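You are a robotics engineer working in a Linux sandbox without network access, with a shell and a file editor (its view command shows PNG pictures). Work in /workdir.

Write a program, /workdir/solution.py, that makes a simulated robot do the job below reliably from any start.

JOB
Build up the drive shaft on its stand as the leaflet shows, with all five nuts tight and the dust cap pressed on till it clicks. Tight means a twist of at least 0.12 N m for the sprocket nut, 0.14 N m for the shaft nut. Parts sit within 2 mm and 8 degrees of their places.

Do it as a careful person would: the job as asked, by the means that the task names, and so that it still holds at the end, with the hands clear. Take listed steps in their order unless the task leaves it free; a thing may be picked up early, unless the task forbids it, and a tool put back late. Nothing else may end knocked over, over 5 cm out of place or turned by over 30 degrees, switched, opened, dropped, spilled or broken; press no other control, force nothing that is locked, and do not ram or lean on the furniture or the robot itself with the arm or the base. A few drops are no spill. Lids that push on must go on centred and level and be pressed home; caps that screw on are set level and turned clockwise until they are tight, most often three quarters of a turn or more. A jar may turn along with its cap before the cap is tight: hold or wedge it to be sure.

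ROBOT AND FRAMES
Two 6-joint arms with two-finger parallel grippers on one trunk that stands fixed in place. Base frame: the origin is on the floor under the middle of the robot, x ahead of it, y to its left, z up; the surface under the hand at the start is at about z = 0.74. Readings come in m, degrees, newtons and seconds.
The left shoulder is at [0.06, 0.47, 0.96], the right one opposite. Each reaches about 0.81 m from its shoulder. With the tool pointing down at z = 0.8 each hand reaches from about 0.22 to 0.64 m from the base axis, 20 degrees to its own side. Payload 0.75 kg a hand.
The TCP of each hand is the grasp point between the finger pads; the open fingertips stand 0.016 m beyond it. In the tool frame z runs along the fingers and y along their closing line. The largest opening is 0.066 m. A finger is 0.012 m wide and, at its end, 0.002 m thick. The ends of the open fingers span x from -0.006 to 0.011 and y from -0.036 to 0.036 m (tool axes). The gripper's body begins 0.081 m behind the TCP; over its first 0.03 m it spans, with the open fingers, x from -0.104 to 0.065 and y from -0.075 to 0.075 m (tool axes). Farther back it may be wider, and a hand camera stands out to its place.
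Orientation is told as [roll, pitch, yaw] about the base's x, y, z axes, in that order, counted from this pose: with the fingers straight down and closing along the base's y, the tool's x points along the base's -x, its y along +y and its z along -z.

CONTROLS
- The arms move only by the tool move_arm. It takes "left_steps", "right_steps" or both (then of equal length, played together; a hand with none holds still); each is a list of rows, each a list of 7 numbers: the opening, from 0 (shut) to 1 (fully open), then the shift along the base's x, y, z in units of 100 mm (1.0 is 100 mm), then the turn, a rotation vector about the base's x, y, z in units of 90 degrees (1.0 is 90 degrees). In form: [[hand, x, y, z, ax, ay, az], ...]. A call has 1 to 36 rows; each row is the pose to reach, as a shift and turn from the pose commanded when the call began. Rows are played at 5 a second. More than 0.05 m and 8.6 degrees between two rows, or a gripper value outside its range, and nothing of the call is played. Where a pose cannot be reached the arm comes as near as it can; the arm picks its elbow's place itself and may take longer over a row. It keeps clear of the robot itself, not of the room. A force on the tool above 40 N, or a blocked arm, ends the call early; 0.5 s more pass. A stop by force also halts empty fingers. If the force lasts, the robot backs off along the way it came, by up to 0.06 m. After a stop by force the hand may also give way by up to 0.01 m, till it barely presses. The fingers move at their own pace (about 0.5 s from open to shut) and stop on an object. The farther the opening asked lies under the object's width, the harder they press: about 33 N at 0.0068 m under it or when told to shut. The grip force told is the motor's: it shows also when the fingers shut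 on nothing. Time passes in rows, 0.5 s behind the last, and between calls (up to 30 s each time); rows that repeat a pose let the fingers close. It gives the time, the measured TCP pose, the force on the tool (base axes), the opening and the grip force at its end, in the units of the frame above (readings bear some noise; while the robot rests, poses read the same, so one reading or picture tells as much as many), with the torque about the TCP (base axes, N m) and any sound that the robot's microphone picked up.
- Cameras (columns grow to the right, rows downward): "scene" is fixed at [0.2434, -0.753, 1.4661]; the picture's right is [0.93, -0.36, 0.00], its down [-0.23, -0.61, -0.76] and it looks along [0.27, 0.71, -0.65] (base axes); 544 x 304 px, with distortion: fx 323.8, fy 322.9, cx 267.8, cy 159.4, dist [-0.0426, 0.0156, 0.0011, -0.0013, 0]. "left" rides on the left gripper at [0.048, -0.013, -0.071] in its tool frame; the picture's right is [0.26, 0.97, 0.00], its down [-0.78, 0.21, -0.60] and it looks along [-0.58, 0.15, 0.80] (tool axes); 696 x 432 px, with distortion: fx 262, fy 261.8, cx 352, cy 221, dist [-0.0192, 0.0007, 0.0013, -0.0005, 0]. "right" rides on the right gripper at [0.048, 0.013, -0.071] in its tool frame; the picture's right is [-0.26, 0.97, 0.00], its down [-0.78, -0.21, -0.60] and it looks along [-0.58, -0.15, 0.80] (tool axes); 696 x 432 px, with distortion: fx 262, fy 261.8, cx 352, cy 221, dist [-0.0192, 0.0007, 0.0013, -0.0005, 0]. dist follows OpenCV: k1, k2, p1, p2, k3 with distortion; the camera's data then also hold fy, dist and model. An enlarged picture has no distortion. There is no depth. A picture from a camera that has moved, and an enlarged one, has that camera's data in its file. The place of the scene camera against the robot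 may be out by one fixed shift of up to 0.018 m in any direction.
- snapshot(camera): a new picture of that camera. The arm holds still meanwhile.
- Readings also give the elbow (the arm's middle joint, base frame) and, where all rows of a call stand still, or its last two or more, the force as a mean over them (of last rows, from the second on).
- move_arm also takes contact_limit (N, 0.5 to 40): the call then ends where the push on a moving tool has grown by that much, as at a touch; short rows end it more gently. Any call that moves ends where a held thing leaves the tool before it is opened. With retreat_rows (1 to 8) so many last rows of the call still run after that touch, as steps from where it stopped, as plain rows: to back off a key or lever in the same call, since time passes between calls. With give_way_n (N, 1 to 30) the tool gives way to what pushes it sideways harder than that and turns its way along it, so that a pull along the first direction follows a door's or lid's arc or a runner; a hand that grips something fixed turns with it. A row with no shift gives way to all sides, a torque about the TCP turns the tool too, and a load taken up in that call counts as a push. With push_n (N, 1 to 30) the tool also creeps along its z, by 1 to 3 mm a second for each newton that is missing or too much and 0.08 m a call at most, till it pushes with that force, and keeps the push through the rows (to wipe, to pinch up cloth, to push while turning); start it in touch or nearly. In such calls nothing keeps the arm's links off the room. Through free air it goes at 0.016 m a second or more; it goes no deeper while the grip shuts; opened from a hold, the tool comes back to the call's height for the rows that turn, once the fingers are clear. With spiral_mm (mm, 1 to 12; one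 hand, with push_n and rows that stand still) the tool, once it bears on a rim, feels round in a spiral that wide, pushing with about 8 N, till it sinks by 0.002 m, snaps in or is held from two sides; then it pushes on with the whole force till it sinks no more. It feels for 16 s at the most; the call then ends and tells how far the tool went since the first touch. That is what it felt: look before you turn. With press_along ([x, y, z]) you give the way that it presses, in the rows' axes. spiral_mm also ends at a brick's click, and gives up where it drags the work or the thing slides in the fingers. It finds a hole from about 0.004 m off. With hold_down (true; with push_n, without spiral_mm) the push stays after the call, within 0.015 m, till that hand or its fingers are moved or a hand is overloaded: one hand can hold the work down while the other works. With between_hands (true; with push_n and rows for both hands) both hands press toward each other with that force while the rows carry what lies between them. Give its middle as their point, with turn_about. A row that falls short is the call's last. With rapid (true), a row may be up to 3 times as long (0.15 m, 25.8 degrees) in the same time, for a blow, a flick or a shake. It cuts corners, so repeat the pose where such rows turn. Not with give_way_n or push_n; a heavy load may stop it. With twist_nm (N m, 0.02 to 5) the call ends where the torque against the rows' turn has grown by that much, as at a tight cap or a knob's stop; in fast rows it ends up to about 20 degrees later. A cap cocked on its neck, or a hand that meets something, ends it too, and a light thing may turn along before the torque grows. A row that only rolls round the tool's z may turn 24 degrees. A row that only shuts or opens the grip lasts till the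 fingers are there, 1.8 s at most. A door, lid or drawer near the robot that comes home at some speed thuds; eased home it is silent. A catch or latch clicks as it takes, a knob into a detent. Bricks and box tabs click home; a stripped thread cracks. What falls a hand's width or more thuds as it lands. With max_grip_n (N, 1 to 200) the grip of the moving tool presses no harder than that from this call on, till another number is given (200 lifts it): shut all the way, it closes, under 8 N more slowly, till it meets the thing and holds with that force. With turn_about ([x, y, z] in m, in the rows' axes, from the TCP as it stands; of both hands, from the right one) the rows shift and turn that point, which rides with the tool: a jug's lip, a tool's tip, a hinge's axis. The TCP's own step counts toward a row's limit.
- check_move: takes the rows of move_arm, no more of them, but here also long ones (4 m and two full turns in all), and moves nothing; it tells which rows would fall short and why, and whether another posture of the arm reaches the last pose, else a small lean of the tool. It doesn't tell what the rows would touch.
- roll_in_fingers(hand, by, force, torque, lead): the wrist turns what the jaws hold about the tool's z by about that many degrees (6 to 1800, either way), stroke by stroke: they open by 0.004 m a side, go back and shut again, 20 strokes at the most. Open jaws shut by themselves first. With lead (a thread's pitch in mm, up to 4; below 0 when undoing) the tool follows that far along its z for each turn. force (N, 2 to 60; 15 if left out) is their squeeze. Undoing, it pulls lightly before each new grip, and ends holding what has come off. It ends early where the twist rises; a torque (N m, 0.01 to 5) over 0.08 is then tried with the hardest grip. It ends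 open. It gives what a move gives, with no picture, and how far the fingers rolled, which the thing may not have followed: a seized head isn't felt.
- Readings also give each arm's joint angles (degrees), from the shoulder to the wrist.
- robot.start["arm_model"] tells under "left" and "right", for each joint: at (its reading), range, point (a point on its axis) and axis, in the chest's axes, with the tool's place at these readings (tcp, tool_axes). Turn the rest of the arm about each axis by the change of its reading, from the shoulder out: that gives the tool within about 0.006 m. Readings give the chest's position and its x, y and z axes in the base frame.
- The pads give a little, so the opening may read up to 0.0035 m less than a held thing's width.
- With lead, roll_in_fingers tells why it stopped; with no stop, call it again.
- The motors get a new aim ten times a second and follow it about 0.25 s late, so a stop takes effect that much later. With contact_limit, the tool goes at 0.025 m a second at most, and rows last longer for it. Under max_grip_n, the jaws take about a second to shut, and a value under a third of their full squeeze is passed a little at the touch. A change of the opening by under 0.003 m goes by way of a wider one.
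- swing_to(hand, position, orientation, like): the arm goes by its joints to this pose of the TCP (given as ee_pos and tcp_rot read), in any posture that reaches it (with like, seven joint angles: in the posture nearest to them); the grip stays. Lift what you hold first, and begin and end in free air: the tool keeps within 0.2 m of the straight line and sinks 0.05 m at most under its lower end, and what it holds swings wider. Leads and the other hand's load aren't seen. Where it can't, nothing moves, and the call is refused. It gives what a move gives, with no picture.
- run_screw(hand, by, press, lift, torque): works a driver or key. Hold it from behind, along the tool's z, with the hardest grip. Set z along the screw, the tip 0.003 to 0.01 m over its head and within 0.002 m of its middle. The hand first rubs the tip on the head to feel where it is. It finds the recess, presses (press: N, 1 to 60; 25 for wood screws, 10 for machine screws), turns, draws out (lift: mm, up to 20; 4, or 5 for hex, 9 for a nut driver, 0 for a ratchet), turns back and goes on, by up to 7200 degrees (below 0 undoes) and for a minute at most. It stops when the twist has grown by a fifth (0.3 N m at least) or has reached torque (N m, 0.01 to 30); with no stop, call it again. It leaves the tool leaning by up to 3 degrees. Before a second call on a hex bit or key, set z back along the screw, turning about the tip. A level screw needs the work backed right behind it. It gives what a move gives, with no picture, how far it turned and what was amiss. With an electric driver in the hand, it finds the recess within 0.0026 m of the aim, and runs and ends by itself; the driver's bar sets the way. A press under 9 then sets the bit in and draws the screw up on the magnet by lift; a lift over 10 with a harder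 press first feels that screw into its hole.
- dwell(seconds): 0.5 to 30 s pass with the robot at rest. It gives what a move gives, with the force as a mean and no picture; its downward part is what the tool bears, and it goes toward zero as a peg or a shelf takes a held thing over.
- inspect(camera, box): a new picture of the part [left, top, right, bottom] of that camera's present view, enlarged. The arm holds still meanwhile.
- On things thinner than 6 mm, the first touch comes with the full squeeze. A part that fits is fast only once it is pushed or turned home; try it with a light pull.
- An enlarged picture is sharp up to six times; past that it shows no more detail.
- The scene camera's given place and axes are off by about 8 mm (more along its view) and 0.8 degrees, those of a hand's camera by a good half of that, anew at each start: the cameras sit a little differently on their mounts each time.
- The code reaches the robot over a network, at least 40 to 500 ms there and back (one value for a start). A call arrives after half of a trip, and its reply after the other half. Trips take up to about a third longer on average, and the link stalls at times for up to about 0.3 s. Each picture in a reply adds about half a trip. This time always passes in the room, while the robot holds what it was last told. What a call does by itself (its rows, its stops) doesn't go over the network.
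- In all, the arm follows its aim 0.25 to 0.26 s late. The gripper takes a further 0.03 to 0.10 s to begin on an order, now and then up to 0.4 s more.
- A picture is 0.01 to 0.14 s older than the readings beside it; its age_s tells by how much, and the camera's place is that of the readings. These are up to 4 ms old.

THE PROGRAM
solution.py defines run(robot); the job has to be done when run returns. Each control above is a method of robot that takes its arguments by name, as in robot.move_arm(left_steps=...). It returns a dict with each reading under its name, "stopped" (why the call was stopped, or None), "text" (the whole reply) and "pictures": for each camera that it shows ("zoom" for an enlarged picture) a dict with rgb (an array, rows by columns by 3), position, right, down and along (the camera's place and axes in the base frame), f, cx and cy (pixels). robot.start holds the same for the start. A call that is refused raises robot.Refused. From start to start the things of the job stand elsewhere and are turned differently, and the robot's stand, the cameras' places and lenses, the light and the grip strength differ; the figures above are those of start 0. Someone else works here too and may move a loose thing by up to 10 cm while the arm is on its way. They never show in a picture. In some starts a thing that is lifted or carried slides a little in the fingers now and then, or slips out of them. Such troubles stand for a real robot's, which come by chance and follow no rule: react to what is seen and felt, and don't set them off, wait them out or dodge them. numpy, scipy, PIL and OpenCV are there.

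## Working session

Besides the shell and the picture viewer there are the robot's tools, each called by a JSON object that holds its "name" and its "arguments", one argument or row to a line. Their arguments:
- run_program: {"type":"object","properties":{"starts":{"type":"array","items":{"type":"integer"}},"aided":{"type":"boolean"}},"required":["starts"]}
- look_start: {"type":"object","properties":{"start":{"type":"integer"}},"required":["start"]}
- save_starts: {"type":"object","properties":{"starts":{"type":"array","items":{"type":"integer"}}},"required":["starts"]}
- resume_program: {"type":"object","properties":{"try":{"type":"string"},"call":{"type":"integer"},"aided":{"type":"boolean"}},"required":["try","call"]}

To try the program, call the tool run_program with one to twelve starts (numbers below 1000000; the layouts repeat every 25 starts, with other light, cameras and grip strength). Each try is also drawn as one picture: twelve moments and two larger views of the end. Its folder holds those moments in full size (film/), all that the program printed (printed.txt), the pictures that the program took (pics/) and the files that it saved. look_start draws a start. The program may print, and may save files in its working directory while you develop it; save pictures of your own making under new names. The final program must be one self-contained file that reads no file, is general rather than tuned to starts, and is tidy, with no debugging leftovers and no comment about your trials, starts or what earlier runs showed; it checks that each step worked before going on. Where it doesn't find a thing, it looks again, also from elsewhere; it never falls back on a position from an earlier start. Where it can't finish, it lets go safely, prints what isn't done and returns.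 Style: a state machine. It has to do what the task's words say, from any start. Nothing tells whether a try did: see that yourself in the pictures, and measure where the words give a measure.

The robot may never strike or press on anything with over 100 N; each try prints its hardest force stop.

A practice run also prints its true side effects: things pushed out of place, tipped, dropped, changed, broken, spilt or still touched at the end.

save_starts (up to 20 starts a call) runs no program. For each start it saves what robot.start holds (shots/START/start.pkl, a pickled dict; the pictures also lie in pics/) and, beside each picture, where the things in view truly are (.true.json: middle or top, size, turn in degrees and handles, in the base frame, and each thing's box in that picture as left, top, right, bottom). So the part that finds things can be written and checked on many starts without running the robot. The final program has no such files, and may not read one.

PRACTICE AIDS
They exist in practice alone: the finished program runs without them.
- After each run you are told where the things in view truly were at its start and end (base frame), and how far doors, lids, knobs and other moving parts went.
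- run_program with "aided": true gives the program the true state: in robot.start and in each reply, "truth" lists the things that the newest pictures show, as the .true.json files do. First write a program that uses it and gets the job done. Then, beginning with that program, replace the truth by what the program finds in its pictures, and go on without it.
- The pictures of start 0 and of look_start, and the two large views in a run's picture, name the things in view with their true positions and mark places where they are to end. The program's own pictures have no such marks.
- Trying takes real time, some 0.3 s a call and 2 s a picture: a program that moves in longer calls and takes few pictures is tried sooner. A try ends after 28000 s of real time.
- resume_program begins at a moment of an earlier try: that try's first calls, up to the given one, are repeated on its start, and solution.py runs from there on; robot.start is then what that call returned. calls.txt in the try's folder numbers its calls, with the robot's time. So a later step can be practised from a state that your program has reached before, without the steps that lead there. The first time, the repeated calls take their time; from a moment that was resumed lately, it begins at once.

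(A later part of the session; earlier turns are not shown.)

```bash
cd /workdir; ls; wc -l src/*; cat dev/mk.sh; cat src/a_geom.py src/b_model.py
```

```text
__pycache__
dev
mont.py
pics
runs
shots
solution.py
src
start0
   103 src/a_geom.py
   174 src/b_model.py
   137 src/c_parts.py
   234 src/d_fit.py
   110 src/e_kin.py
   245 src/f_arm.py
    85 src/g_stand.py
   151 src/h_space.py
   181 src/i_cell.py
   326 src/j_plan.py
    58 src/l_survey.py
   216 src/m_find.py
   108 src/n_hands.py
   163 src/o_mount.py
   118 src/p_screw.py
   233 src/z_job.py
  2642 total
#!/bin/sh
# dev/mk.sh [extra files]: with extras a dev build, without them the final program
cd /workdir
if [ $# -gt 0 ]; then cat src/[a-z]_*.py "$@" > solution.py; else cat src/[a-z]_*.py | grep -v '# dev$' > solution.py; fi
python3 -m py_compile solution.py
import copy
import functools
import itertools
import math

import cv2
import numpy as np
from scipy import ndimage
from scipy.optimize import least_squares
from scipy.sparse.csgraph import dijkstra
from scipy.spatial import ConvexHull
from scipy.spatial.transform import Rotation

MM = 0.001
DEG = math.pi / 180
UP = np.array([0.0, 0.0, 1.0])


# ----------------------------------------------------------------------------
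# Geometry: poses are 4 x 4 matrices, lengths in metres, angles in radians
# ----------------------------------------------------------------------------

def pose(R=None, p=(0, 0, 0)):
    T = np.eye(4)
    if R is not None:
        T[:3, :3] = R
    T[:3, 3] = p
    return T


def inv(T):
    return pose(T[:3, :3].T, -T[:3, :3].T @ T[:3, 3])


def carry(T, points):
    return np.asarray(points) @ T[:3, :3].T + T[:3, 3]


def turn(vector):
    return cv2.Rodrigues(np.array(vector, float))[0]


def turn_vector(R):
    return Rotation.from_matrix(R).as_rotvec()


def turn_z(angle):
    return turn([0, 0, angle])


def unit(v):
    return v / np.maximum(np.linalg.norm(v, axis=-1, keepdims=True), 1e-12)


def norm(v):
    return float(np.linalg.norm(v))


def wrap(angle, period=2 * math.pi):
    return (angle + period / 2) % period - period / 2


def angle_between(a, b):
    return math.atan2(norm(np.cross(a, b)), float(np.dot(a, b)))


def swing(a, b):
    """The least rotation that takes direction a to direction b."""
    axis = np.cross(a, b)
    if norm(axis) < 1e-9:
        axis = np.cross(a, [0.6, 0.8, 0.0])
    return turn(unit(axis) * angle_between(a, b))


def heading(v):
    return math.atan2(v[1], v[0])


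def along(azimuth):
    return np.array([math.cos(azimuth), math.sin(azimuth), 0.0])


def nudged(T, step):
    """T shifted by step[:3] and turned about its own origin by step[3:] (outer axes)."""
    return pose(turn(step[3:]) @ T[:3, :3], T[:3, 3] + step[:3])


def shifted(T, shift):
    return pose(T[:3, :3], T[:3, 3] + shift)


def difference(T, origin):
    """The step that nudges origin into T."""
    return np.r_[T[:3, 3] - origin[:3, 3], turn_vector(T[:3, :3] @ origin[:3, :3].T)]


def turned_about(T, point, vector):
    R = turn(vector)
    return pose(R @ T[:3, :3], point + R @ (T[:3, 3] - point))


def skew(v):
    return np.array([[0, -v[2], v[1]], [v[2], 0, -v[0]], [-v[1], v[0], 0]])


# ----------------------------------------------------------------------------
# Shape models: the edges a camera can see and the solids that hide them
# ----------------------------------------------------------------------------

class Convex:
    """Half-spaces n.x <= d (rows n, d), cut by an upright cylinder (x, y, radius) if one is given."""

    def __init__(self, planes=(), drum=None):
        self.planes = np.array(planes, float).reshape(-1, 4)
        self.drum = drum

    def span(self, start, ray, margin):
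        """Where each line start + s * ray enters and leaves the body grown by margin."""
        enter, leave = np.full(len(start), -1e9), np.full(len(start), 1e9)
        if len(self.planes):
            room = self.planes[:, 3] + margin - start @ self.planes[:, :3].T
            rate = ray @ self.planes[:, :3].T
            rate[np.abs(rate) < 1e-12] = 1e-12
            enter = np.where(rate < 0, room / rate, -1e9).max(1)
            leave = np.where(rate > 0, room / rate, 1e9).min(1)
        if self.drum is not None:
            offset = start[:, :2] - self.drum[:2]
            a = (ray[:, :2] ** 2).sum(1) + 1e-14
            b = (offset * ray[:, :2]).sum(1)
            square = b * b - a * ((offset ** 2).sum(1) - (self.drum[2] + margin) ** 2)
            root = np.sqrt(np.maximum(square, 0))
            enter = np.where(square > 0, np.maximum(enter, (-b - root) / a), 1e9)
            leave = np.minimum(leave, (-b + root) / a)
        return enter, leave


class Outline:
    """A convex cross-section in mm: a circle, a polygon given by its flats, or a circle with flats."""

    def __init__(self, radius=None, flats=(), at=(0, 0)):
        self.radius, self.flats, self.at = radius, list(flats), np.array(at, float)

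    def grown(self, by):
        radius = None if self.radius is None else self.radius + by
        return Outline(radius, [(a, d + by) for a, d in self.flats], self.at)

    def corners(self):
        if self.radius is not None:
            spread = [(a, math.acos(d / self.radius)) for a, d in self.flats]
            return np.array([self.radius * along(a + s * w)[:2] for a, w in spread for s in (-1, 1)]
                            ).reshape(-1, 2) + self.at
        pairs = zip(self.flats, self.flats[1:] + self.flats[:1])
        return np.array([np.linalg.solve([along(a)[:2], along(b)[:2]], [d, e])
                         for (a, d), (b, e) in pairs]) + self.at

    def arc_at(self, angles):
        """Which of these directions lead to the round part of the outline."""
        keep = np.ones(np.shape(angles), bool)
        for a, d in self.flats:
            keep &= self.radius * np.cos(angles - a) < d
        return keep

    def bounds(self):
        """Radius and half widths along x and y of what lies about the outline's own middle."""
        if self.radius is not None:
            return [self.radius] * 3
        corners = self.corners() - self.at
        return [np.linalg.norm(corners, axis=1).max(), *np.abs(corners).max(0)]

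    def convex(self, low=None, high=None):
        planes = [[*along(a), (d + along(a)[:2] @ self.at) * MM] for a, d in self.flats]
        if low is not None:
            planes += [[0, 0, -1, -low * MM], [0, 0, 1, high * MM]]
        return Convex(planes, None if self.radius is None else np.r_[self.at, self.radius] * MM)


def hexagon(across_flats):
    return Outline(flats=[(k * math.pi / 3, across_flats / 2) for k in range(6)])


def two_flats(diameter, across_flats):
    return Outline(diameter / 2, [(0, across_flats / 2), (math.pi, across_flats / 2)])


def rectangle(x, y):
    return Outline(flats=[(k * math.pi / 2, (x, y)[k % 2] / 2) for k in range(4)])


class Shape:
    """Built in mm about an upright z axis; kept in metres."""

    def __init__(self, spacing=1.8):
        self.spacing = spacing
        self.points, self.tangents = np.zeros((0, 3)), np.zeros((0, 3))
        self.walls, self.solids, self.hulls = [], [], []

    def add(self, points, tangents):
        self.points = np.vstack([self.points, np.asarray(points) * MM])
        self.tangents = np.vstack([self.tangents, unit(np.asarray(tangents, float))])
        self.middle = (self.points.min(0) + self.points.max(0)) / 2
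        self.extent = np.linalg.norm(self.points - self.middle, axis=1).max() + self.spacing * MM

    def line(self, a, b, count=None):
        a, b = np.array(a, float), np.array(b, float)
        count = count or int(np.clip(norm(b - a) / self.spacing, 2, 24))
        self.add(a + np.outer((np.arange(count) + 0.5) / count, b - a), np.tile(b - a, (count, 1)))

    def rim(self, outline, z):
        corners = [[*c, z] for c in outline.corners()]
        if outline.radius is None:
            sides = zip(corners, corners[1:] + corners[:1])
        else:
            sides = zip(corners[::2], corners[1::2])
            count = int(np.clip(2 * math.pi * outline.radius / self.spacing, 10, 60))
            a = (np.arange(count) + 0.5) * 2 * math.pi / count
            a = a[outline.arc_at(a)]
            ring = outline.at + outline.radius * np.c_[np.cos(a), np.sin(a)]
            self.add(np.c_[ring, np.full(len(a), z)], np.c_[-np.sin(a), np.cos(a), 0 * a])
        for a, b in sides:
            self.line(a, b)

    def wall(self, outline, low, high):
        for corner in outline.corners():
            self.line([*corner, low], [*corner, high])
        if outline.radius is not None:
            count = int(np.clip((high - low) / self.spacing, 2, 24))
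            self.walls.append((outline, low + (high - low) * (np.arange(count) + 0.5) / count))

    def solid(self, outline, low, high, bore=None):
        self.solids.append((outline.convex(low, high), bore and bore.convex()))
        self.hulls.append((pose(None, np.r_[outline.at, (low + high) / 2] * MM),
                           np.r_[outline.bounds(), (high - low) / 2] * MM))

    def block(self, outline, low, high, bore=None, bevel=0.0, under=0.0):
        """An upright prism with its top and bottom outer edges bevelled; the bore's rims are not added."""
        self.wall(outline, low + under, high - bevel)
        self.solid(outline, low + under, high - bevel, bore)
        self.rim(outline, high - bevel)
        self.rim(outline, low + under)
        if bevel:
            self.rim(outline.grown(-bevel), high)
            self.solid(outline.grown(-bevel), high - bevel, high, bore)
        if under:
            self.rim(outline.grown(-under), low)
            self.solid(outline.grown(-under), low, low + under, bore)

    def mouth(self, bore, z, sink=0.0):
        """The rims where a bore opens at height z; sink is its countersink, below zero at a bottom face."""
        self.rim(bore.grown(abs(sink)), z)
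        if sink:
            self.rim(bore, z - sink)

    def edges(self, eye):
        """Edge points and their directions, with the round walls' silhouettes as seen from eye."""
        points, tangents = [self.points], [self.tangents]
        for outline, heights in self.walls:
            offset = eye[:2] / MM - outline.at
            spread = math.acos(min(outline.radius / max(norm(offset), 1e-6), 1))
            for a in heading(offset) + np.array([-spread, spread]):
                if spread > 0 and outline.arc_at(a):
                    side = outline.at + outline.radius * along(a)[:2]
                    points.append(np.c_[np.tile(side, (len(heights), 1)), heights] * MM)
                    tangents.append(np.tile(UP, (len(heights), 1)))
        return np.vstack(points), np.vstack(tangents)

    def hides(self, points, eye, margin=-0.08 * MM):
        hidden = np.zeros(len(points), bool)
        ray = eye - points
        for body, bore in self.solids:
            enter, leave = body.span(points, ray, margin)
            enter, leave = np.maximum(enter, 0), np.minimum(leave, 1)
            hit = leave > enter
            if bore is not None and hit.any():
                first, last = bore.span(points, ray, -margin)
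                hit &= (first > enter) | (last < leave)
            hidden |= hit
        return hidden
```

```bash
cd /workdir; cat src/c_parts.py src/d_fit.py
```

```text
# ----------------------------------------------------------------------------
# The parts of the drive shaft (mm; each stands on z = 0, its axis along z)
# ----------------------------------------------------------------------------

def ring_shape(radius, height, bore, bevel, sink, spacing=1.8):
    shape, hole = Shape(spacing), Outline(bore)
    shape.block(Outline(radius), 0, height, hole, bevel, bevel)
    shape.mouth(hole, height, sink)
    shape.mouth(hole, 0, -sink)
    return shape


def bearing_shape():
    shape = ring_shape(20, 12, 8.8, 0.5, 0.6, 2.5)
    for radius, z in itertools.product((11.5, 17.1), (0, 12)):
        shape.rim(Outline(radius), z)
    shape.rim(Outline(16.4), 11.6)
    return shape


def clamp_shape():
    shape, hole = Shape(2.2), Outline(8.8)
    shape.block(Outline(21.72), 0, 2.9, hole)
    shape.block(Outline(12.62), 2.9, 11.8, hole)
    shape.mouth(hole, 11.8, 0.85)
    shape.mouth(hole, 0)
    return shape


def around(radius, count, first=0.0):
    return [radius * along(first + 2 * math.pi * k / count)[:2] for k in range(count)]


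def hub_shape(radius, pin_circle, pin_radius, pin_top, pin_bevel):
    shape, hole = Shape(2.2), two_flats(17.4, 14.5)
    shape.block(Outline(radius), 0, 7, hole, 0.5, 0.5)
    shape.block(Outline(14), 7, 22, hole, 1.0)
    shape.mouth(hole, 22)
    shape.mouth(hole, 0)
    for at in around(pin_circle, 4):
        shape.block(Outline(pin_radius, at=at), 7, pin_top, None, pin_bevel)
    return shape


def wheel_shape(holes, bevel):
    shape, hole = Shape(2.8), Outline(14.3)
    shape.block(Outline(23), 3, 15, hole, bevel)
    shape.mouth(hole, 15, bevel)
    shape.mouth(hole, 0)
    for radius, at in holes:
        shape.rim(Outline(radius, at=at), 3)
    return shape


def disc_shape():
    vents = around(47.1, 12) + around(54.2, 12, 15 * DEG)
    shape = wheel_shape([(3.45, at) for at in around(31, 4)] + [(2.15, at) for at in vents], 0.55)
    shape.block(Outline(60), 0, 3, Outline(14.3))
    return shape


def sprocket_shape():
    shape = wheel_shape([(4.45, at) for at in around(38, 4) + around(41, 4, 45 * DEG)], 0.0)
    shape.solid(Outline(54), 0, 3, Outline(14.3))
    pitch = 2 * math.pi / 56
    for gap, side in itertools.product(np.arange(56) * pitch, (-1, 1)):
        shape.line(54.1 * along(gap + side * 0.11 * pitch) + 3 * UP,
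                   57.8 * along(gap + side * 0.44 * pitch) + 3 * UP, 1)
    return shape


def nut_shape(across_flats, height, bore, collar=0.0):
    shape, hole = Shape(1.5), Outline(bore)
    shape.block(hexagon(across_flats), collar, height, hole)
    if collar:
        shape.block(Outline(8.8), 0, collar, hole)
    shape.mouth(hole, height)
    shape.mouth(hole, 0)
    return shape


def cap_shape():
    shape = Shape(1.5)
    shape.block(Outline(14), 0, 18.0)
    shape.wall(Outline(13.6), 18.0, 20.7)
    shape.rim(Outline(13.6), 20.7)
    shape.solid(Outline(13.6), 18.0, 20.7)
    shape.solid(Outline(9.4), 20.7, 22.0)
    shape.mouth(Outline(12), 0)
    return shape


def plate_shape():
    shape = Shape(3.0)
    shape.block(rectangle(119.8, 149.6), 3.6, 14.9)
    shape.block(Outline(21.7), 14.9, 22.5)
    shape.block(Outline(11.6), 22.5, 26.7)
    return shape


def shaft_shape():
    shape, bar, thread = Shape(1.5), two_flats(16.7, 13.7), Outline(5.2)
    shape.wall(bar, 28, 124)
    shape.wall(bar, 124, 151.4)
    shape.solid(bar, 26.7, 151.7)
    shape.rim(bar, 151.7)
    shape.rim(bar.grown(-1.7), 154)
    shape.solid(bar.grown(-1.7), 151.7, 154)
    shape.wall(thread, 155, 174.4)
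    shape.solid(thread, 154, 175.1)
    shape.rim(Outline(4.7), 175.1)
    return shape


def stick_shape():
    shape = Shape()
    shape.block(rectangle(40, 6), 0, 8)
    return shape


def finger_shape(side):
    """A wedge that ends at z = 0, its gripping edge on y = 0."""
    shape, mirror = Shape(), np.array([1, side, 1])
    tip = np.array([[5, -0.12, 0], [-5, -0.12, 0], [5, 1.54, 0], [-5, 1.54, 0]]) * mirror
    back = np.array([[12.5, 3.93, -40], [-19.6, 3.93, -40], [12.7, 19.2, -40], [-19.6, 19.2, -40]]) * mirror
    shape.line(tip[0], tip[1], 8)
    shape.line(tip[0], tip[2], 2)
    for k in range(3):
        shape.line(tip[k], back[k], 20)
    for x in (2.9, -9.6):
        shape.line(np.array([-1.3, 1.67, -17.7]) * mirror, np.array([x, 3.93, -40]) * mirror, 8)
    faces = ConvexHull(np.vstack([tip, tip + 1.9 * (back - tip)]) * MM).equations
    shape.solids.append((Convex(np.unique(faces.round(7), axis=0) * [1, 1, 1, -1]), None))
    shape.extent *= 2.5
    return shape


# ----------------------------------------------------------------------------
# Pictures, and fitting shapes to the edges in them
# ----------------------------------------------------------------------------

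class Frame:
    """A pose to be fitted, with what is known of it beforehand (shift and turn, outer axes)."""

    def __init__(self, T, shift=0.0, tilt=0.0, spin=None, height=None):
        self.T = T.copy()
        self.loosen(shift, tilt, spin, height)

    def loosen(self, shift=0.0, tilt=0.0, spin=None, height=None):
        self.prior = self.T.copy()
        spread = np.array([shift, shift, shift if height is None else height,
                           tilt, tilt, tilt if spin is None else spin])
        self.free = bool(spread.any())
        self.weight = np.diag(1 / np.maximum(spread, 1e-6) ** 2)
        self.covariance = np.diag(spread ** 2)


class Body:
    """A shape that rides on a frame. One that is not matched only hides others, by its margin."""

    def __init__(self, shape, frame, offset=None, matched=True, margin=-0.08 * MM):
        self.shape, self.frame, self.matched, self.margin = shape, frame, matched, margin
        self.offset = np.eye(4) if offset is None else offset

    @property
    def T(self):
        return self.frame.T @ self.offset


class View:
    """A picture whose camera (axes right, down, along) rides on a frame."""

    def __init__(self, picture, frame, offset=None):
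        self.rgb = np.ascontiguousarray(picture["rgb"])
        self.frame = frame
        self.offset = np.eye(4) if offset is None else offset
        self.f = np.array([picture["f"], picture.get("fy", picture["f"])], float)
        self.centre = np.array([picture["cx"], picture["cy"]], float)
        self.dist = np.array(picture.get("dist", np.zeros(5)), float)
        self.size = np.array(self.rgb.shape[1::-1])
        self.tensors, self.fingers = {}, []

    @property
    def T(self):
        return self.frame.T @ self.offset

    def distortion(self, xy):
        k1, k2, p1, p2, k3 = self.dist
        x, y = xy[..., 0], xy[..., 1]
        r2 = np.minimum(x * x + y * y, 4)
        bend = r2 * (k1 + r2 * (k2 + r2 * k3))
        return np.stack([x * bend + 2 * p1 * x * y + p2 * (r2 + 2 * x * x),
                         y * bend + 2 * p2 * x * y + p1 * (r2 + 2 * y * y)], -1)

    def project(self, points):
        local = carry(inv(self.T), points)
        xy = local[..., :2] / np.maximum(local[..., 2:], 1e-3)
        if self.dist.any():
            xy = xy + self.distortion(xy)
        return xy * self.f + self.centre

    def rays(self, pixels):
        seen = xy = (np.asarray(pixels, float) - self.centre) / self.f
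        for _ in range(4):
            xy = seen - self.distortion(xy)
        return unit(np.concatenate([xy, np.ones_like(xy[..., :1])], -1)) @ self.T[:3, :3].T

    def on_level(self, pixels, height):
        rays, eye = self.rays(pixels), self.T[:3, 3]
        return eye + rays * (height - eye[2]) / np.minimum(rays[..., 2:], -1e-3)

    def inside(self, pixels, border=3):
        return ((pixels > border) & (pixels < self.size - 1 - border)).all(-1)

    def scale_at(self, point):
        """Pixels to the metre at this point."""
        return self.f[0] / max(carry(inv(self.T), point)[2], 0.02)

    def sample(self, image, pixels):
        grid = np.asarray(pixels, np.float32).reshape(len(pixels), -1, 2)
        return cv2.remap(image, grid, None, cv2.INTER_LINEAR, borderMode=cv2.BORDER_REPLICATE)

    def tensor(self, blur):
        """Products of the colour gradients (xx, xy, yy), in units of the picture's grain."""
        if blur not in self.tensors:
            image = cv2.GaussianBlur(np.log(self.rgb.astype(np.float32) + 30), (0, 0), blur)
            gx, gy = (cv2.Scharr(image, cv2.CV_32F, *order, scale=blur / 32) for order in ((1, 0), (0, 1)))
            tensor = np.dstack([(gx * gx).sum(2), (gx * gy).sum(2), (gy * gy).sum(2)])
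            grain = np.percentile((tensor[..., 0] + tensor[..., 2])[::4, ::4], 40)
            self.tensors[blur] = tensor / (4 * grain + 0.008 ** 2)
        return self.tensors[blur]

    def edge_strength(self, pixels, normals, blur):
        """How strong an edge runs across each normal; pixels is (points, samples, 2)."""
        xx, xy, yy = np.moveaxis(self.sample(self.tensor(blur), pixels), -1, 0)
        nx, ny = normals[:, :1], normals[:, 1:]
        across = nx * nx * xx + 2 * nx * ny * xy + ny * ny * yy
        return np.sqrt(np.maximum(across - 4 * (xx + yy - across), 0))


def in_sight(points, eye, bodies):
    """Which points no body hides from the eye."""
    keep = np.ones(len(points), bool)
    rays = unit(points - eye)
    for body in bodies:
        T = body.T
        offset = carry(T, body.shape.middle) - eye
        near = keep & (np.linalg.norm(np.cross(rays, offset), axis=1) < body.shape.extent + 2 * MM)
        if near.any():
            back = inv(T)
            keep[near] = ~body.shape.hides(carry(back, points[near]), carry(back, eye), body.margin)
    return keep


def visible_edges(view, body, bodies):
    """A body's edge points that the view can see: points, pixels, picture normals, gradients."""
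    camera, T = view.T, body.T
    eye = camera[:3, 3]
    bodies = [*bodies, *view.fingers]
    points, tangents = body.shape.edges(carry(inv(T), eye))
    points, tangents = carry(T, points), tangents @ T[:3, :3].T
    keep = view.inside(view.project(points)) & ((points - eye) @ camera[:3, 2] > 0.02)
    keep &= np.abs((unit(points - eye) * tangents).sum(1)) < 0.98
    keep[keep] = in_sight(points[keep], eye, bodies)
    points, tangents = points[keep], tangents[keep]
    pixels = view.project(points)
    run = unit(view.project(points + 1e-4 * tangents) - pixels)
    normals = np.c_[-run[:, 1], run[:, 0]]
    local = carry(inv(camera), points)
    scaled = normals * view.f
    gradient = np.c_[scaled, -(scaled * local[:, :2]).sum(1) / local[:, 2]] / local[:, 2:]
    return points, pixels, normals, gradient @ camera[:3, :3].T


def edges_across(view, pixels, normals, reach, count=5):
    """The strongest edges within reach pixels along each normal: their offsets and strengths (0 to 1)."""
    blur = 0.8 if reach < 9 else 1.3 if reach < 25 else 2.2
    stride = 0.5 if reach < 9 else 1.0
    steps = np.arange(-math.ceil(reach) - 1, math.ceil(reach) + 1.1, stride)
    grid = pixels[:, None] + normals[:, None] * steps[None, :, None]
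    profile = view.edge_strength(grid, normals, blur) * view.inside(grid, 1)
    before, here, after = profile[:, :-2], profile[:, 1:-1], profile[:, 2:]
    peaks = np.where((here > before) & (here >= after), here, 0)
    places = steps[1:-1] + stride * 0.5 * (before - after) / np.minimum(before - 2 * here + after, -1e-6)
    best = np.argsort(-peaks, 1)[:, :count]
    strength = np.take_along_axis(peaks, best, 1)
    return np.take_along_axis(places, best, 1), strength ** 2 / (strength ** 2 + 3 * strength + 2)


def pose_jacobian(points, gradient, frame):
    return np.c_[gradient, np.cross(points - frame.T[:3, 3], gradient)]


def fit(views, bodies, reaches, ties=()):
    """Moves the free frames till the bodies' edges lie on the pictures' edges.

    One round is made for each reach (how far to search, in metres at the body). A tie
    (frame, other, relative pose, spreads) holds two frames softly together.
    """
    frames = list({id(x.frame): x.frame for x in [*views, *bodies] if x.frame.free}.values())
    slot = {id(frame): slice(6 * k, 6 * k + 6) for k, frame in enumerate(frames)}
    size = 6 * len(frames)
    for reach in reaches:
        rows = []
        for view, body in itertools.product(views, bodies):
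            if not body.matched or not (body.frame.free or view.frame.free) or body.frame is view.frame:
                continue
            points, pixels, normals, gradient = visible_edges(view, body, bodies)
            if len(points) == 0:
                continue
            scale = view.scale_at(points.mean(0))
            span = float(np.clip(reach * scale, 2.5, 70))
            J = np.zeros((len(points), size))
            for frame, sign in ((body.frame, 1), (view.frame, -1)):
                if frame.free:
                    J[:, slot[id(frame)]] += sign * pose_jacobian(points, gradient, frame)
            floor = max(0.6, 0.07 * MM * scale)
            rows.append((J, *edges_across(view, pixels, normals, span),
                         np.tile([span, floor], (len(points), 1))))
        if not rows:
            return
        J, places, strength, widths = (np.vstack(column) for column in zip(*rows))
        prior, pull = prior_terms(frames, slot, ties)
        step = np.zeros(size)
        for share in np.geomspace(0.45, 0.16, 7):
            width = np.maximum(widths[:, :1] * share, widths[:, 1:])
            match = strength * np.exp(-0.5 * ((places - (J @ step)[:, None]) / width) ** 2)
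            match /= (match.sum(1, keepdims=True) + 0.12) * (2.0 * width) ** 2
            information = prior + J.T @ (J * match.sum(1, keepdims=True))
            step = np.linalg.solve(information, pull + J.T @ (match * places).sum(1))
        covariance = np.linalg.inv(information)
        for frame in frames:
            where = slot[id(frame)]
            frame.T, frame.covariance = nudged(frame.T, step[where]), covariance[where, where]


def prior_terms(frames, slot, ties):
    size = 6 * len(frames)
    prior, pull = np.zeros((size, size)), np.zeros(size)
    for frame in frames:
        where = slot[id(frame)]
        prior[where, where] = frame.weight
        pull[where] = frame.weight @ difference(frame.prior, frame.T)
    for frame, other, relative, spread in ties:
        wanted = other.T @ relative
        axes = np.kron(np.eye(2), other.T[:3, :3].T)
        J = np.zeros((6, size))
        if frame.free:
            J[:, slot[id(frame)]] = np.eye(6)
        if other.free:
            J[:, slot[id(other)]] = -np.eye(6)
            J[:3, slot[id(other)]][:, 3:] = skew(wanted[:3, 3] - other.T[:3, 3])
        J = axes @ J / np.asarray(spread)[:, None]
        prior += J.T @ J
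        pull += J.T @ (axes @ difference(wanted, frame.T) / spread)
    return prior, pull


def agreement(views, body, bodies, tolerance=0.2 * MM):
    """How well a body's visible edges are borne out (0 to 1), and how many points say so."""
    marks = [np.zeros(0)]
    for view in views:
        points, pixels, normals, _ = visible_edges(view, body, bodies)
        if len(points):
            width = max(0.9, tolerance * view.scale_at(points.mean(0)))
            places, strength = edges_across(view, pixels, normals, min(3 * width, 8.9))
            marks.append((strength * np.exp(-0.5 * (places / width) ** 2)).max(1))
    marks = np.concatenate(marks)
    return float(marks.sum() / (len(marks) + 5)), len(marks)
```

```bash
cd /workdir; cat src/e_kin.py src/f_arm.py
```

```text
# ----------------------------------------------------------------------------
# Arm kinematics. A hand's frame lies between its fingertips, with the tool's axes
# ----------------------------------------------------------------------------

SIDES = {"left": 1, "right": -1}
UPPER_ARM, FOREARM, WRIST, ELBOW_SET = 0.3059, 0.3, 0.1997, 11.25 * DEG
LOWEST = np.array([-175, -104, 13, -175, -105, -175]) * DEG
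HIGHEST = np.array([175, 70, 178, 175, 126, 175]) * DEG
EASY_LOWEST = np.array([-160, -90, 24, -160, 14, -170]) * DEG
EASY_HIGHEST = np.array([160, 68.5, 150, 160, 118, 170]) * DEG
TCP_TO_HAND = pose(None, [0.0034, 0, 0.018])
TOOL_DOWN = np.diag([-1.0, 1.0, -1.0])


def shoulder(hand):
    return np.array([0.06, 0.47 * SIDES[hand], 0.96])


def turn_y(angle):
    return turn([0, angle, 0])


def chain(hand, q):
    """The hand's pose at these joint angles, and a point on each joint's axis with its direction."""
    waist = turn_z(q[0])
    forearm = waist @ turn_y(q[1] + q[2])
    rolled = forearm @ turn_z(q[3])
    R = rolled @ turn_y(q[4]) @ turn_z(q[5])
    base = shoulder(hand)
    elbow = base + UPPER_ARM * (waist @ turn_y(q[1] + ELBOW_SET))[:, 2]
    wrist = elbow + FOREARM * forearm[:, 2]
    points = np.array([base, base, elbow, wrist, wrist, wrist])
    axes = np.array([UP, waist[:, 1], waist[:, 1], forearm[:, 2], rolled[:, 1], R[:, 2]])
    return pose(R, wrist + WRIST * R[:, 2]) @ TCP_TO_HAND, points, axes


def jacobian(hand, q):
    T, points, axes = chain(hand, q)
    return np.vstack([np.cross(axes, T[:3, 3] - points).T, axes.T])


def solve_joints(hand, T):
    """Joint angles that put the hand at T with the wrist bent forward; None where there are none."""
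    T = T @ inv(TCP_TO_HAND)
    wrist = T[:3, 3] - WRIST * T[:3, 2] - shoulder(hand)
    bend = (wrist @ wrist - UPPER_ARM ** 2 - FOREARM ** 2) / (2 * UPPER_ARM * FOREARM)
    if abs(bend) >= 1:
        return None
    bend = math.acos(bend)
    lean = math.atan2(norm(wrist[:2]), wrist[2])
    lean -= math.atan2(FOREARM * math.sin(bend), UPPER_ARM + FOREARM * math.cos(bend))
    R = (turn_z(heading(wrist)) @ turn_y(lean + bend)).T @ T[:3, :3]
    q = np.array([heading(wrist), lean - ELBOW_SET, bend + ELBOW_SET,
                  heading(R[:2, 2]), math.acos(min(R[2, 2], 1)), heading(R[2, :2] * [-1, 1])])
    return q if (q > LOWEST).all() and (q < HIGHEST).all() else None


def read_joints(reply, hand):
    side = -SIDES[hand]
    return np.delete(reply[hand + "_joint angles"], 2) * DEG * [side, 1, 1, side, 1, side]


def read_hand(reply, hand):
    R = Rotation.from_euler("xyz", reply[hand + "_tcp_rot"], degrees=True).as_matrix()
    return pose(R @ TOOL_DOWN, reply[hand + "_ee_pos"]) @ TCP_TO_HAND


def read_camera(picture):
    u, _, v = np.linalg.svd(np.array([picture["right"], picture["down"], picture["along"]], float).T)
    return pose(u @ v, picture["position"])


def nominal_mount(hand):
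    """The pose of the hand's camera in the hand's frame, as the robot tells it."""
    side = SIDES[hand]
    right, ahead = np.array([0.256 * side, 0.9667, 0]), np.array([-0.577, 0.1527 * side, 0.8024])
    return inv(TCP_TO_HAND) @ read_camera({"position": [0.048, -0.0129 * side, -0.0704],
                                           "right": right, "down": np.cross(ahead, right), "along": ahead})


class ArmModel:
    """Where a hand truly is at given readings: errors of the joints' zeros, the base and the tool."""

    SPREAD = np.r_[np.array([1.5, 1.0, 1.0, 3.5, 1.7, 4.0]) * DEG,
                   [2 * MM] * 3, [0.2 * DEG] * 3, [1.5 * MM] * 3, [0.35 * DEG] * 3]

    def __init__(self, hand, errors=np.zeros(18)):
        self.hand, self.errors, self.zeros = hand, errors, errors[:6]
        self.base = shifted(turned_about(np.eye(4), shoulder(hand), errors[9:12]), errors[6:9])
        self.tool = nudged(np.eye(4), errors[12:])

    def hand_at(self, q):
        return self.base @ chain(self.hand, q + self.zeros)[0] @ self.tool

    def joints_for(self, T):
        q = solve_joints(self.hand, inv(self.base) @ T @ inv(self.tool))
        return None if q is None else q - self.zeros

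    def easy_joints(self, T):
        """Joint angles for T that keep away from the stretched elbow, the straight wrist and the stops.

        The elbow also has to stay over the robot's deck, for a wall may stand right beside it.
        """
        q = self.joints_for(T)
        if q is None or (q < EASY_LOWEST).any() or (q > EASY_HIGHEST).any():
            return None
        elbow = UPPER_ARM * math.sin(q[1] + ELBOW_SET) * along(q[0])
        return q if elbow[0] > -0.075 and elbow[1] * SIDES[self.hand] < 0.035 else None


# ----------------------------------------------------------------------------
# Driving an arm. Each joint sticks within a band, so its aim has to lead it
# ----------------------------------------------------------------------------

STICKING = np.array([0.2, 0.8, 0.33, 0.12, 0.12, 0.08]) * DEG
STIFFNESS = np.array([43, 265, 227, 78, 37, 10.4])
FULL_OPENING = 66 * MM
FINGERS = {side: finger_shape(side) for side in (-1, 1)}


class Trouble(Exception):
    """A step did not work; the state machine decides what comes next."""


class Stopped(Trouble):
    """The robot ended a move early."""


class Arm:
    def __init__(self, robot, hand):
        self.robot, self.hand, self.model = robot, hand, ArmModel(hand)
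        self.mount = self.told_mount = nominal_mount(hand)
        self.first_picture = robot.start["pictures"][hand]
        self.sounds, self.strength = [], 33.0
        self.note(robot.start)
        self.aim = self.q.copy()
        self.lead = np.array([-STICKING, STICKING])
        self.way = np.zeros(6)
        self.opening = 1.0
        self.held, self.hold = None, None

    def note(self, reply):
        self.reply, self.q = reply, read_joints(reply, self.hand)
        self.refine(read_hand(reply, self.hand))
        self.gap = reply[self.hand + "_finger_gap"]
        self.squeeze = reply[self.hand + "_grasp_force"]
        self.force = np.array(reply.get(self.hand + "_mean force", reply[self.hand + "_ft_force"]))
        self.torque = np.array(reply[self.hand + "_wrist_torque"])
        self.sounds += [str(reply["heard"])] if reply.get("heard") else []

    def refine(self, told):
        """The joint angles are told coarsely; a told pose of the hand gives them more finely."""
        J = jacobian(self.hand, self.q) * np.array([1, 1, 1, 0.3, 0.3, 0.3])[:, None]
        miss = difference(told, chain(self.hand, self.q)[0]) * [1, 1, 1, 0.3, 0.3, 0.3]
        self.q = self.q + np.linalg.solve(J.T @ J + 1e-5 * np.eye(6), J.T @ miss)

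    @property
    def T(self):
        return self.model.hand_at(self.q)

    def joints_for(self, T):
        q = self.model.joints_for(T)
        if q is None:
            raise Trouble(f"the {self.hand} arm cannot reach {T[:3, 3].round(3)}")
        return q

    def leading(self, way):
        return self.lead.mean(0) + way * (self.lead[1] - self.lead[0]) / 2

    def send(self, aims, openings=None, rapid=False):
        """Plays joint aims as rows."""
        openings = [self.opening] * len(aims) if openings is None else openings
        steps, last = [], self.aim
        for aim, opening in zip(aims, openings):
            size = difference(self.tool_pose(aim), self.tool_pose(last)) / (3 if rapid else 1)
            count = math.ceil(max(norm(size[:3]) / 0.046, norm(size[3:]) / (8.2 * DEG), 1))
            steps += [(last + (aim - last) * (k + 1) / count, opening) for k in range(count)]
            last = aim
        for first in range(0, len(steps), 36):
            origin, part = self.tool_pose(self.aim), steps[first:first + 36]
            rows = [[float(opening), *(difference(self.tool_pose(aim), origin) * ([10] * 3 + [2 / math.pi] * 3))]
                    for aim, opening in part]
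            self.note(self.robot.move_arm(**{self.hand + "_steps": rows, **({"rapid": True} if rapid else {})}))
            self.aim, self.opening = part[-1]
            if self.reply["stopped"]:
                self.way = np.zeros(6)
                self.aim = self.q + self.leading(self.way)
                raise Stopped(f"the {self.hand} arm was stopped: {self.reply['stopped']}")

    def tool_pose(self, q):
        return chain(self.hand, q)[0] @ inv(TCP_TO_HAND)

    def follow(self, path, learn=True):
        """Moves through these joint angles, one a row, and learns from where the joints come to rest."""
        path, start, before = np.array(path), self.q, self.way.copy()
        aims = []
        for k, q in enumerate(path):
            ahead = path[min(k + 2, len(path) - 1)] - (path[k - 1] if k else start)
            self.way = np.where(np.abs(ahead) > 0.025 * DEG, np.sign(ahead), self.way)
            if k == 0 and (self.way != before)[:3].any() and np.abs(path[-1] - start).max() < 15 * DEG:
                aims.append(start + self.leading(0.8 * self.way))
            aims.append(q + self.leading(self.way))
        asked = path[-1] - start
        self.way = np.where(np.abs(asked) > 0.025 * DEG, self.way, 0.5 * self.way)
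        aims[-1] = path[-1] + self.leading(self.way)
        self.send(aims)
        if learn:
            self.learn(asked, path[-1] - self.q, before)

    def cycle(self, rows):
        """Plays rows of joint angles and finger gaps; where a row repeats the angles only the fingers move."""
        aims, last = [], self.q
        for q, _ in rows:
            if aims and np.array_equal(q, last):
                aims.append(aims[-1])
                continue
            self.way = np.where(np.abs(q - last) > 0.025 * DEG, np.sign(q - last), self.way)
            aims.append(q + self.leading(self.way))
            last = q
        self.send(aims, [gap / FULL_OPENING for _, gap in rows], rapid=True)

    def learn(self, asked, missing, before):
        size = np.abs(asked).max()
        for j in np.flatnonzero(np.abs(self.way) == 1):
            change = float(np.clip(missing[j], -2.5 * DEG, 2.5 * DEG))
            if size < 2 * DEG and abs(change) < 0.3 * DEG:
                change *= 0.55
            self.lead[:, j] += change
            if size < 3 * DEG and self.way[j] != before[j] and j < 3:
                width = np.clip(self.lead[1, j] - self.lead[0, j] + 0.6 * change * self.way[j],
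                                1.2 * STICKING[j], 3 * STICKING[j])
                side = int(self.way[j] > 0)
                self.lead[1 - side, j] = self.lead[side, j] - width * self.way[j]

    def straight(self, T, pace):
        """The joint angles along a straight way to T, gentle at both ends; pace is the longest step."""
        start, step = self.T, difference(T, self.T)
        shares = eased(max(norm(step[:3]) / pace, norm(step[3:]) / (6.5 * DEG)))
        return [self.joints_for(nudged(start, share * step)) for share in shares]

    def sweep(self, corners):
        """The joint angles along turns of all joints from corner to corner."""
        path, start = [], self.q
        for q in corners:
            size = difference(chain(self.hand, q)[0], chain(self.hand, start)[0])
            rows = max(norm(size[:3]) / 0.04, norm(size[3:]) / (8 * DEG), np.abs(q - start).max() / (12 * DEG))
            path += [start + share * (q - start) for share in eased(rows)]
            start = q
        return path

    def move(self, T, pace=0.012, learn=True):
        self.follow(self.straight(T, pace), learn)

    def above(self, T):
        return self.T[2, 3] - T[2, 3]

    def settle(self, T, within):
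        """Corrects till the hand rests near T, mostly by the joints that stick least.

        within gives the leeway in mm: across the fingers, along their closing line and in height.
        """
        level = turn_z(math.pi / 2 - heading(T[:, 1]))
        weight = np.kron(np.eye(2), level) / np.r_[np.array(within) * MM, [0.6 * DEG] * 3][:, None]
        for _ in range(6):
            miss = weight @ difference(T, self.T)
            if np.abs(miss).max() < 1:
                return
            J = weight @ jacobian(self.hand, self.q + self.model.zeros)
            options = []
            for held in ([], [1], [2], [1, 2]):
                free = [j for j in range(6) if j not in held]
                step = np.zeros(6)
                step[free] = np.linalg.solve(J[:, free].T @ J[:, free] + np.eye(len(free)) / (2 * DEG) ** 2,
                                             J[:, free].T @ miss)
                turning_back = sum(step[j] * self.way[j] < 0 for j in (1, 2))
                options.append((norm(miss - J @ step) ** 2 + 0.1 * len(free) + 0.25 * turning_back, step))
            self.follow([self.q + min(options, key=lambda option: option[0])[1]])

    def push(self, force, T):
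        """Aims past T so that the soft joints bear down on what the hand touches with this force."""
        q = self.joints_for(T)
        strain = jacobian(self.hand, q + self.model.zeros)[2] * -force / STIFFNESS
        self.way = np.where(np.abs(strain) > 0.3 * DEG, np.sign(strain), self.way)
        aim = q + strain + self.leading(self.way)
        self.send([self.aim + share * (aim - self.aim) for share in (0.3, 0.7, 1, 1, 1)])

    def set_gap(self, gap):
        self.send([self.aim] * 2, [float(np.clip(gap / FULL_OPENING, 0, 1))] * 2)

    def fingers(self, frame, matched=False, gap=None):
        return [Body(shape, frame, pose(None, [0, side * (gap or self.gap) / 2, 0]), matched,
                     -0.2 * MM if matched else 0.5 * MM) for side, shape in FINGERS.items()]

    def window(self, T, centre, radius):
        """The camera's view with the hand at T, and the box in it that holds this sphere."""
        wide = View(self.first_picture, Frame(T), self.mount)
        middle = wide.project(centre)
        oblique = 1 + 0.6 * norm((middle - wide.centre) / wide.f) ** 2
        half = np.clip(radius * wide.scale_at(centre) * oblique / (wide.size[1] / 2), 1 / 6, 1) * wide.size / 2
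        middle = np.clip(middle, half, wide.size - half)
        return wide, np.r_[middle - half, middle + half].round()

    def look(self, centre=None, radius=None):
        """A picture from the hand's camera, enlarged about a sphere if one is given; its frame is the hand's."""
        if centre is None:
            reply = self.robot.snapshot(camera=self.hand)
            picture = dict(reply["pictures"][self.hand])
            picture.update(cx=picture["cx"] - 0.5, cy=picture["cy"] - 0.5)
        else:
            reply = self.robot.inspect(camera=self.hand, box=[int(x) for x in self.window(self.T, centre, radius)[1]])
            picture = reply["pictures"]["zoom"]
        self.sounds += [str(reply["heard"])] if reply.get("heard") else []
        self.refine(read_camera(picture) @ inv(self.told_mount))
        view = View(picture, Frame(self.T), self.mount)
        view.arm, view.q, view.fingers = self, self.q, self.fingers(view.frame)
        view.picture = picture  # dev
        return view

    def measure_mount(self):
        """Finds how the camera sits on the hand from the look of the fingers."""
        self.set_gap(0.6 * FULL_OPENING)
        view = self.look(self.T[:3, 3], 0.034)
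        fingers = self.fingers(Frame(np.eye(4)), matched=True)
        view.offset, view.fingers, results = np.eye(4), [], []
        for shift in itertools.product((-4 * MM, 4 * MM), repeat=3):
            view.frame = Frame(self.told_mount, 5 * MM, 0.35 * DEG)
            view.frame.T = shifted(self.told_mount, shift)
            fit([view], fingers, np.array([6, 4, 2, 1, 0.5]) * MM)
            results.append((np.mean([agreement([view], body, fingers)[0] for body in fingers]), view.frame.T))
        score, mount = max(results, key=lambda result: result[0])
        self.set_gap(FULL_OPENING)
        if score > 0.45:
            self.mount = mount
        return score > 0.45


def eased(rows):
    """Shares of a way, one a row, for so many full steps and a gentle start and end."""
    count = max(1, math.ceil(rows + min(rows, 2.0) * 0.75))
    speeds = np.minimum(np.minimum(np.arange(count), np.arange(count)[::-1]) + 1.0, 2.5)
    return np.cumsum(speeds) / speeds.sum()


def hand_pose(place, azimuth, lean=0.0):
    """The fingers point down, leaned out toward azimuth, and close across that direction."""
    return pose(turn_z(azimuth) @ turn_y(-lean) @ TOOL_DOWN, place)


def viewing_pose(arm, target, azimuth, dip, distance, roll=0.0, raised=0.0):
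    """A pose of the hand whose camera sees target from this direction, raised above the picture's middle."""
    R = hand_pose(target, azimuth, 55 * DEG - dip + raised)[:3, :3] @ turn_z(roll)
    eye = target - distance * (along(azimuth) * math.cos(dip) - UP * math.sin(dip))
    return pose(R, eye - R @ arm.mount[:3, 3])
```

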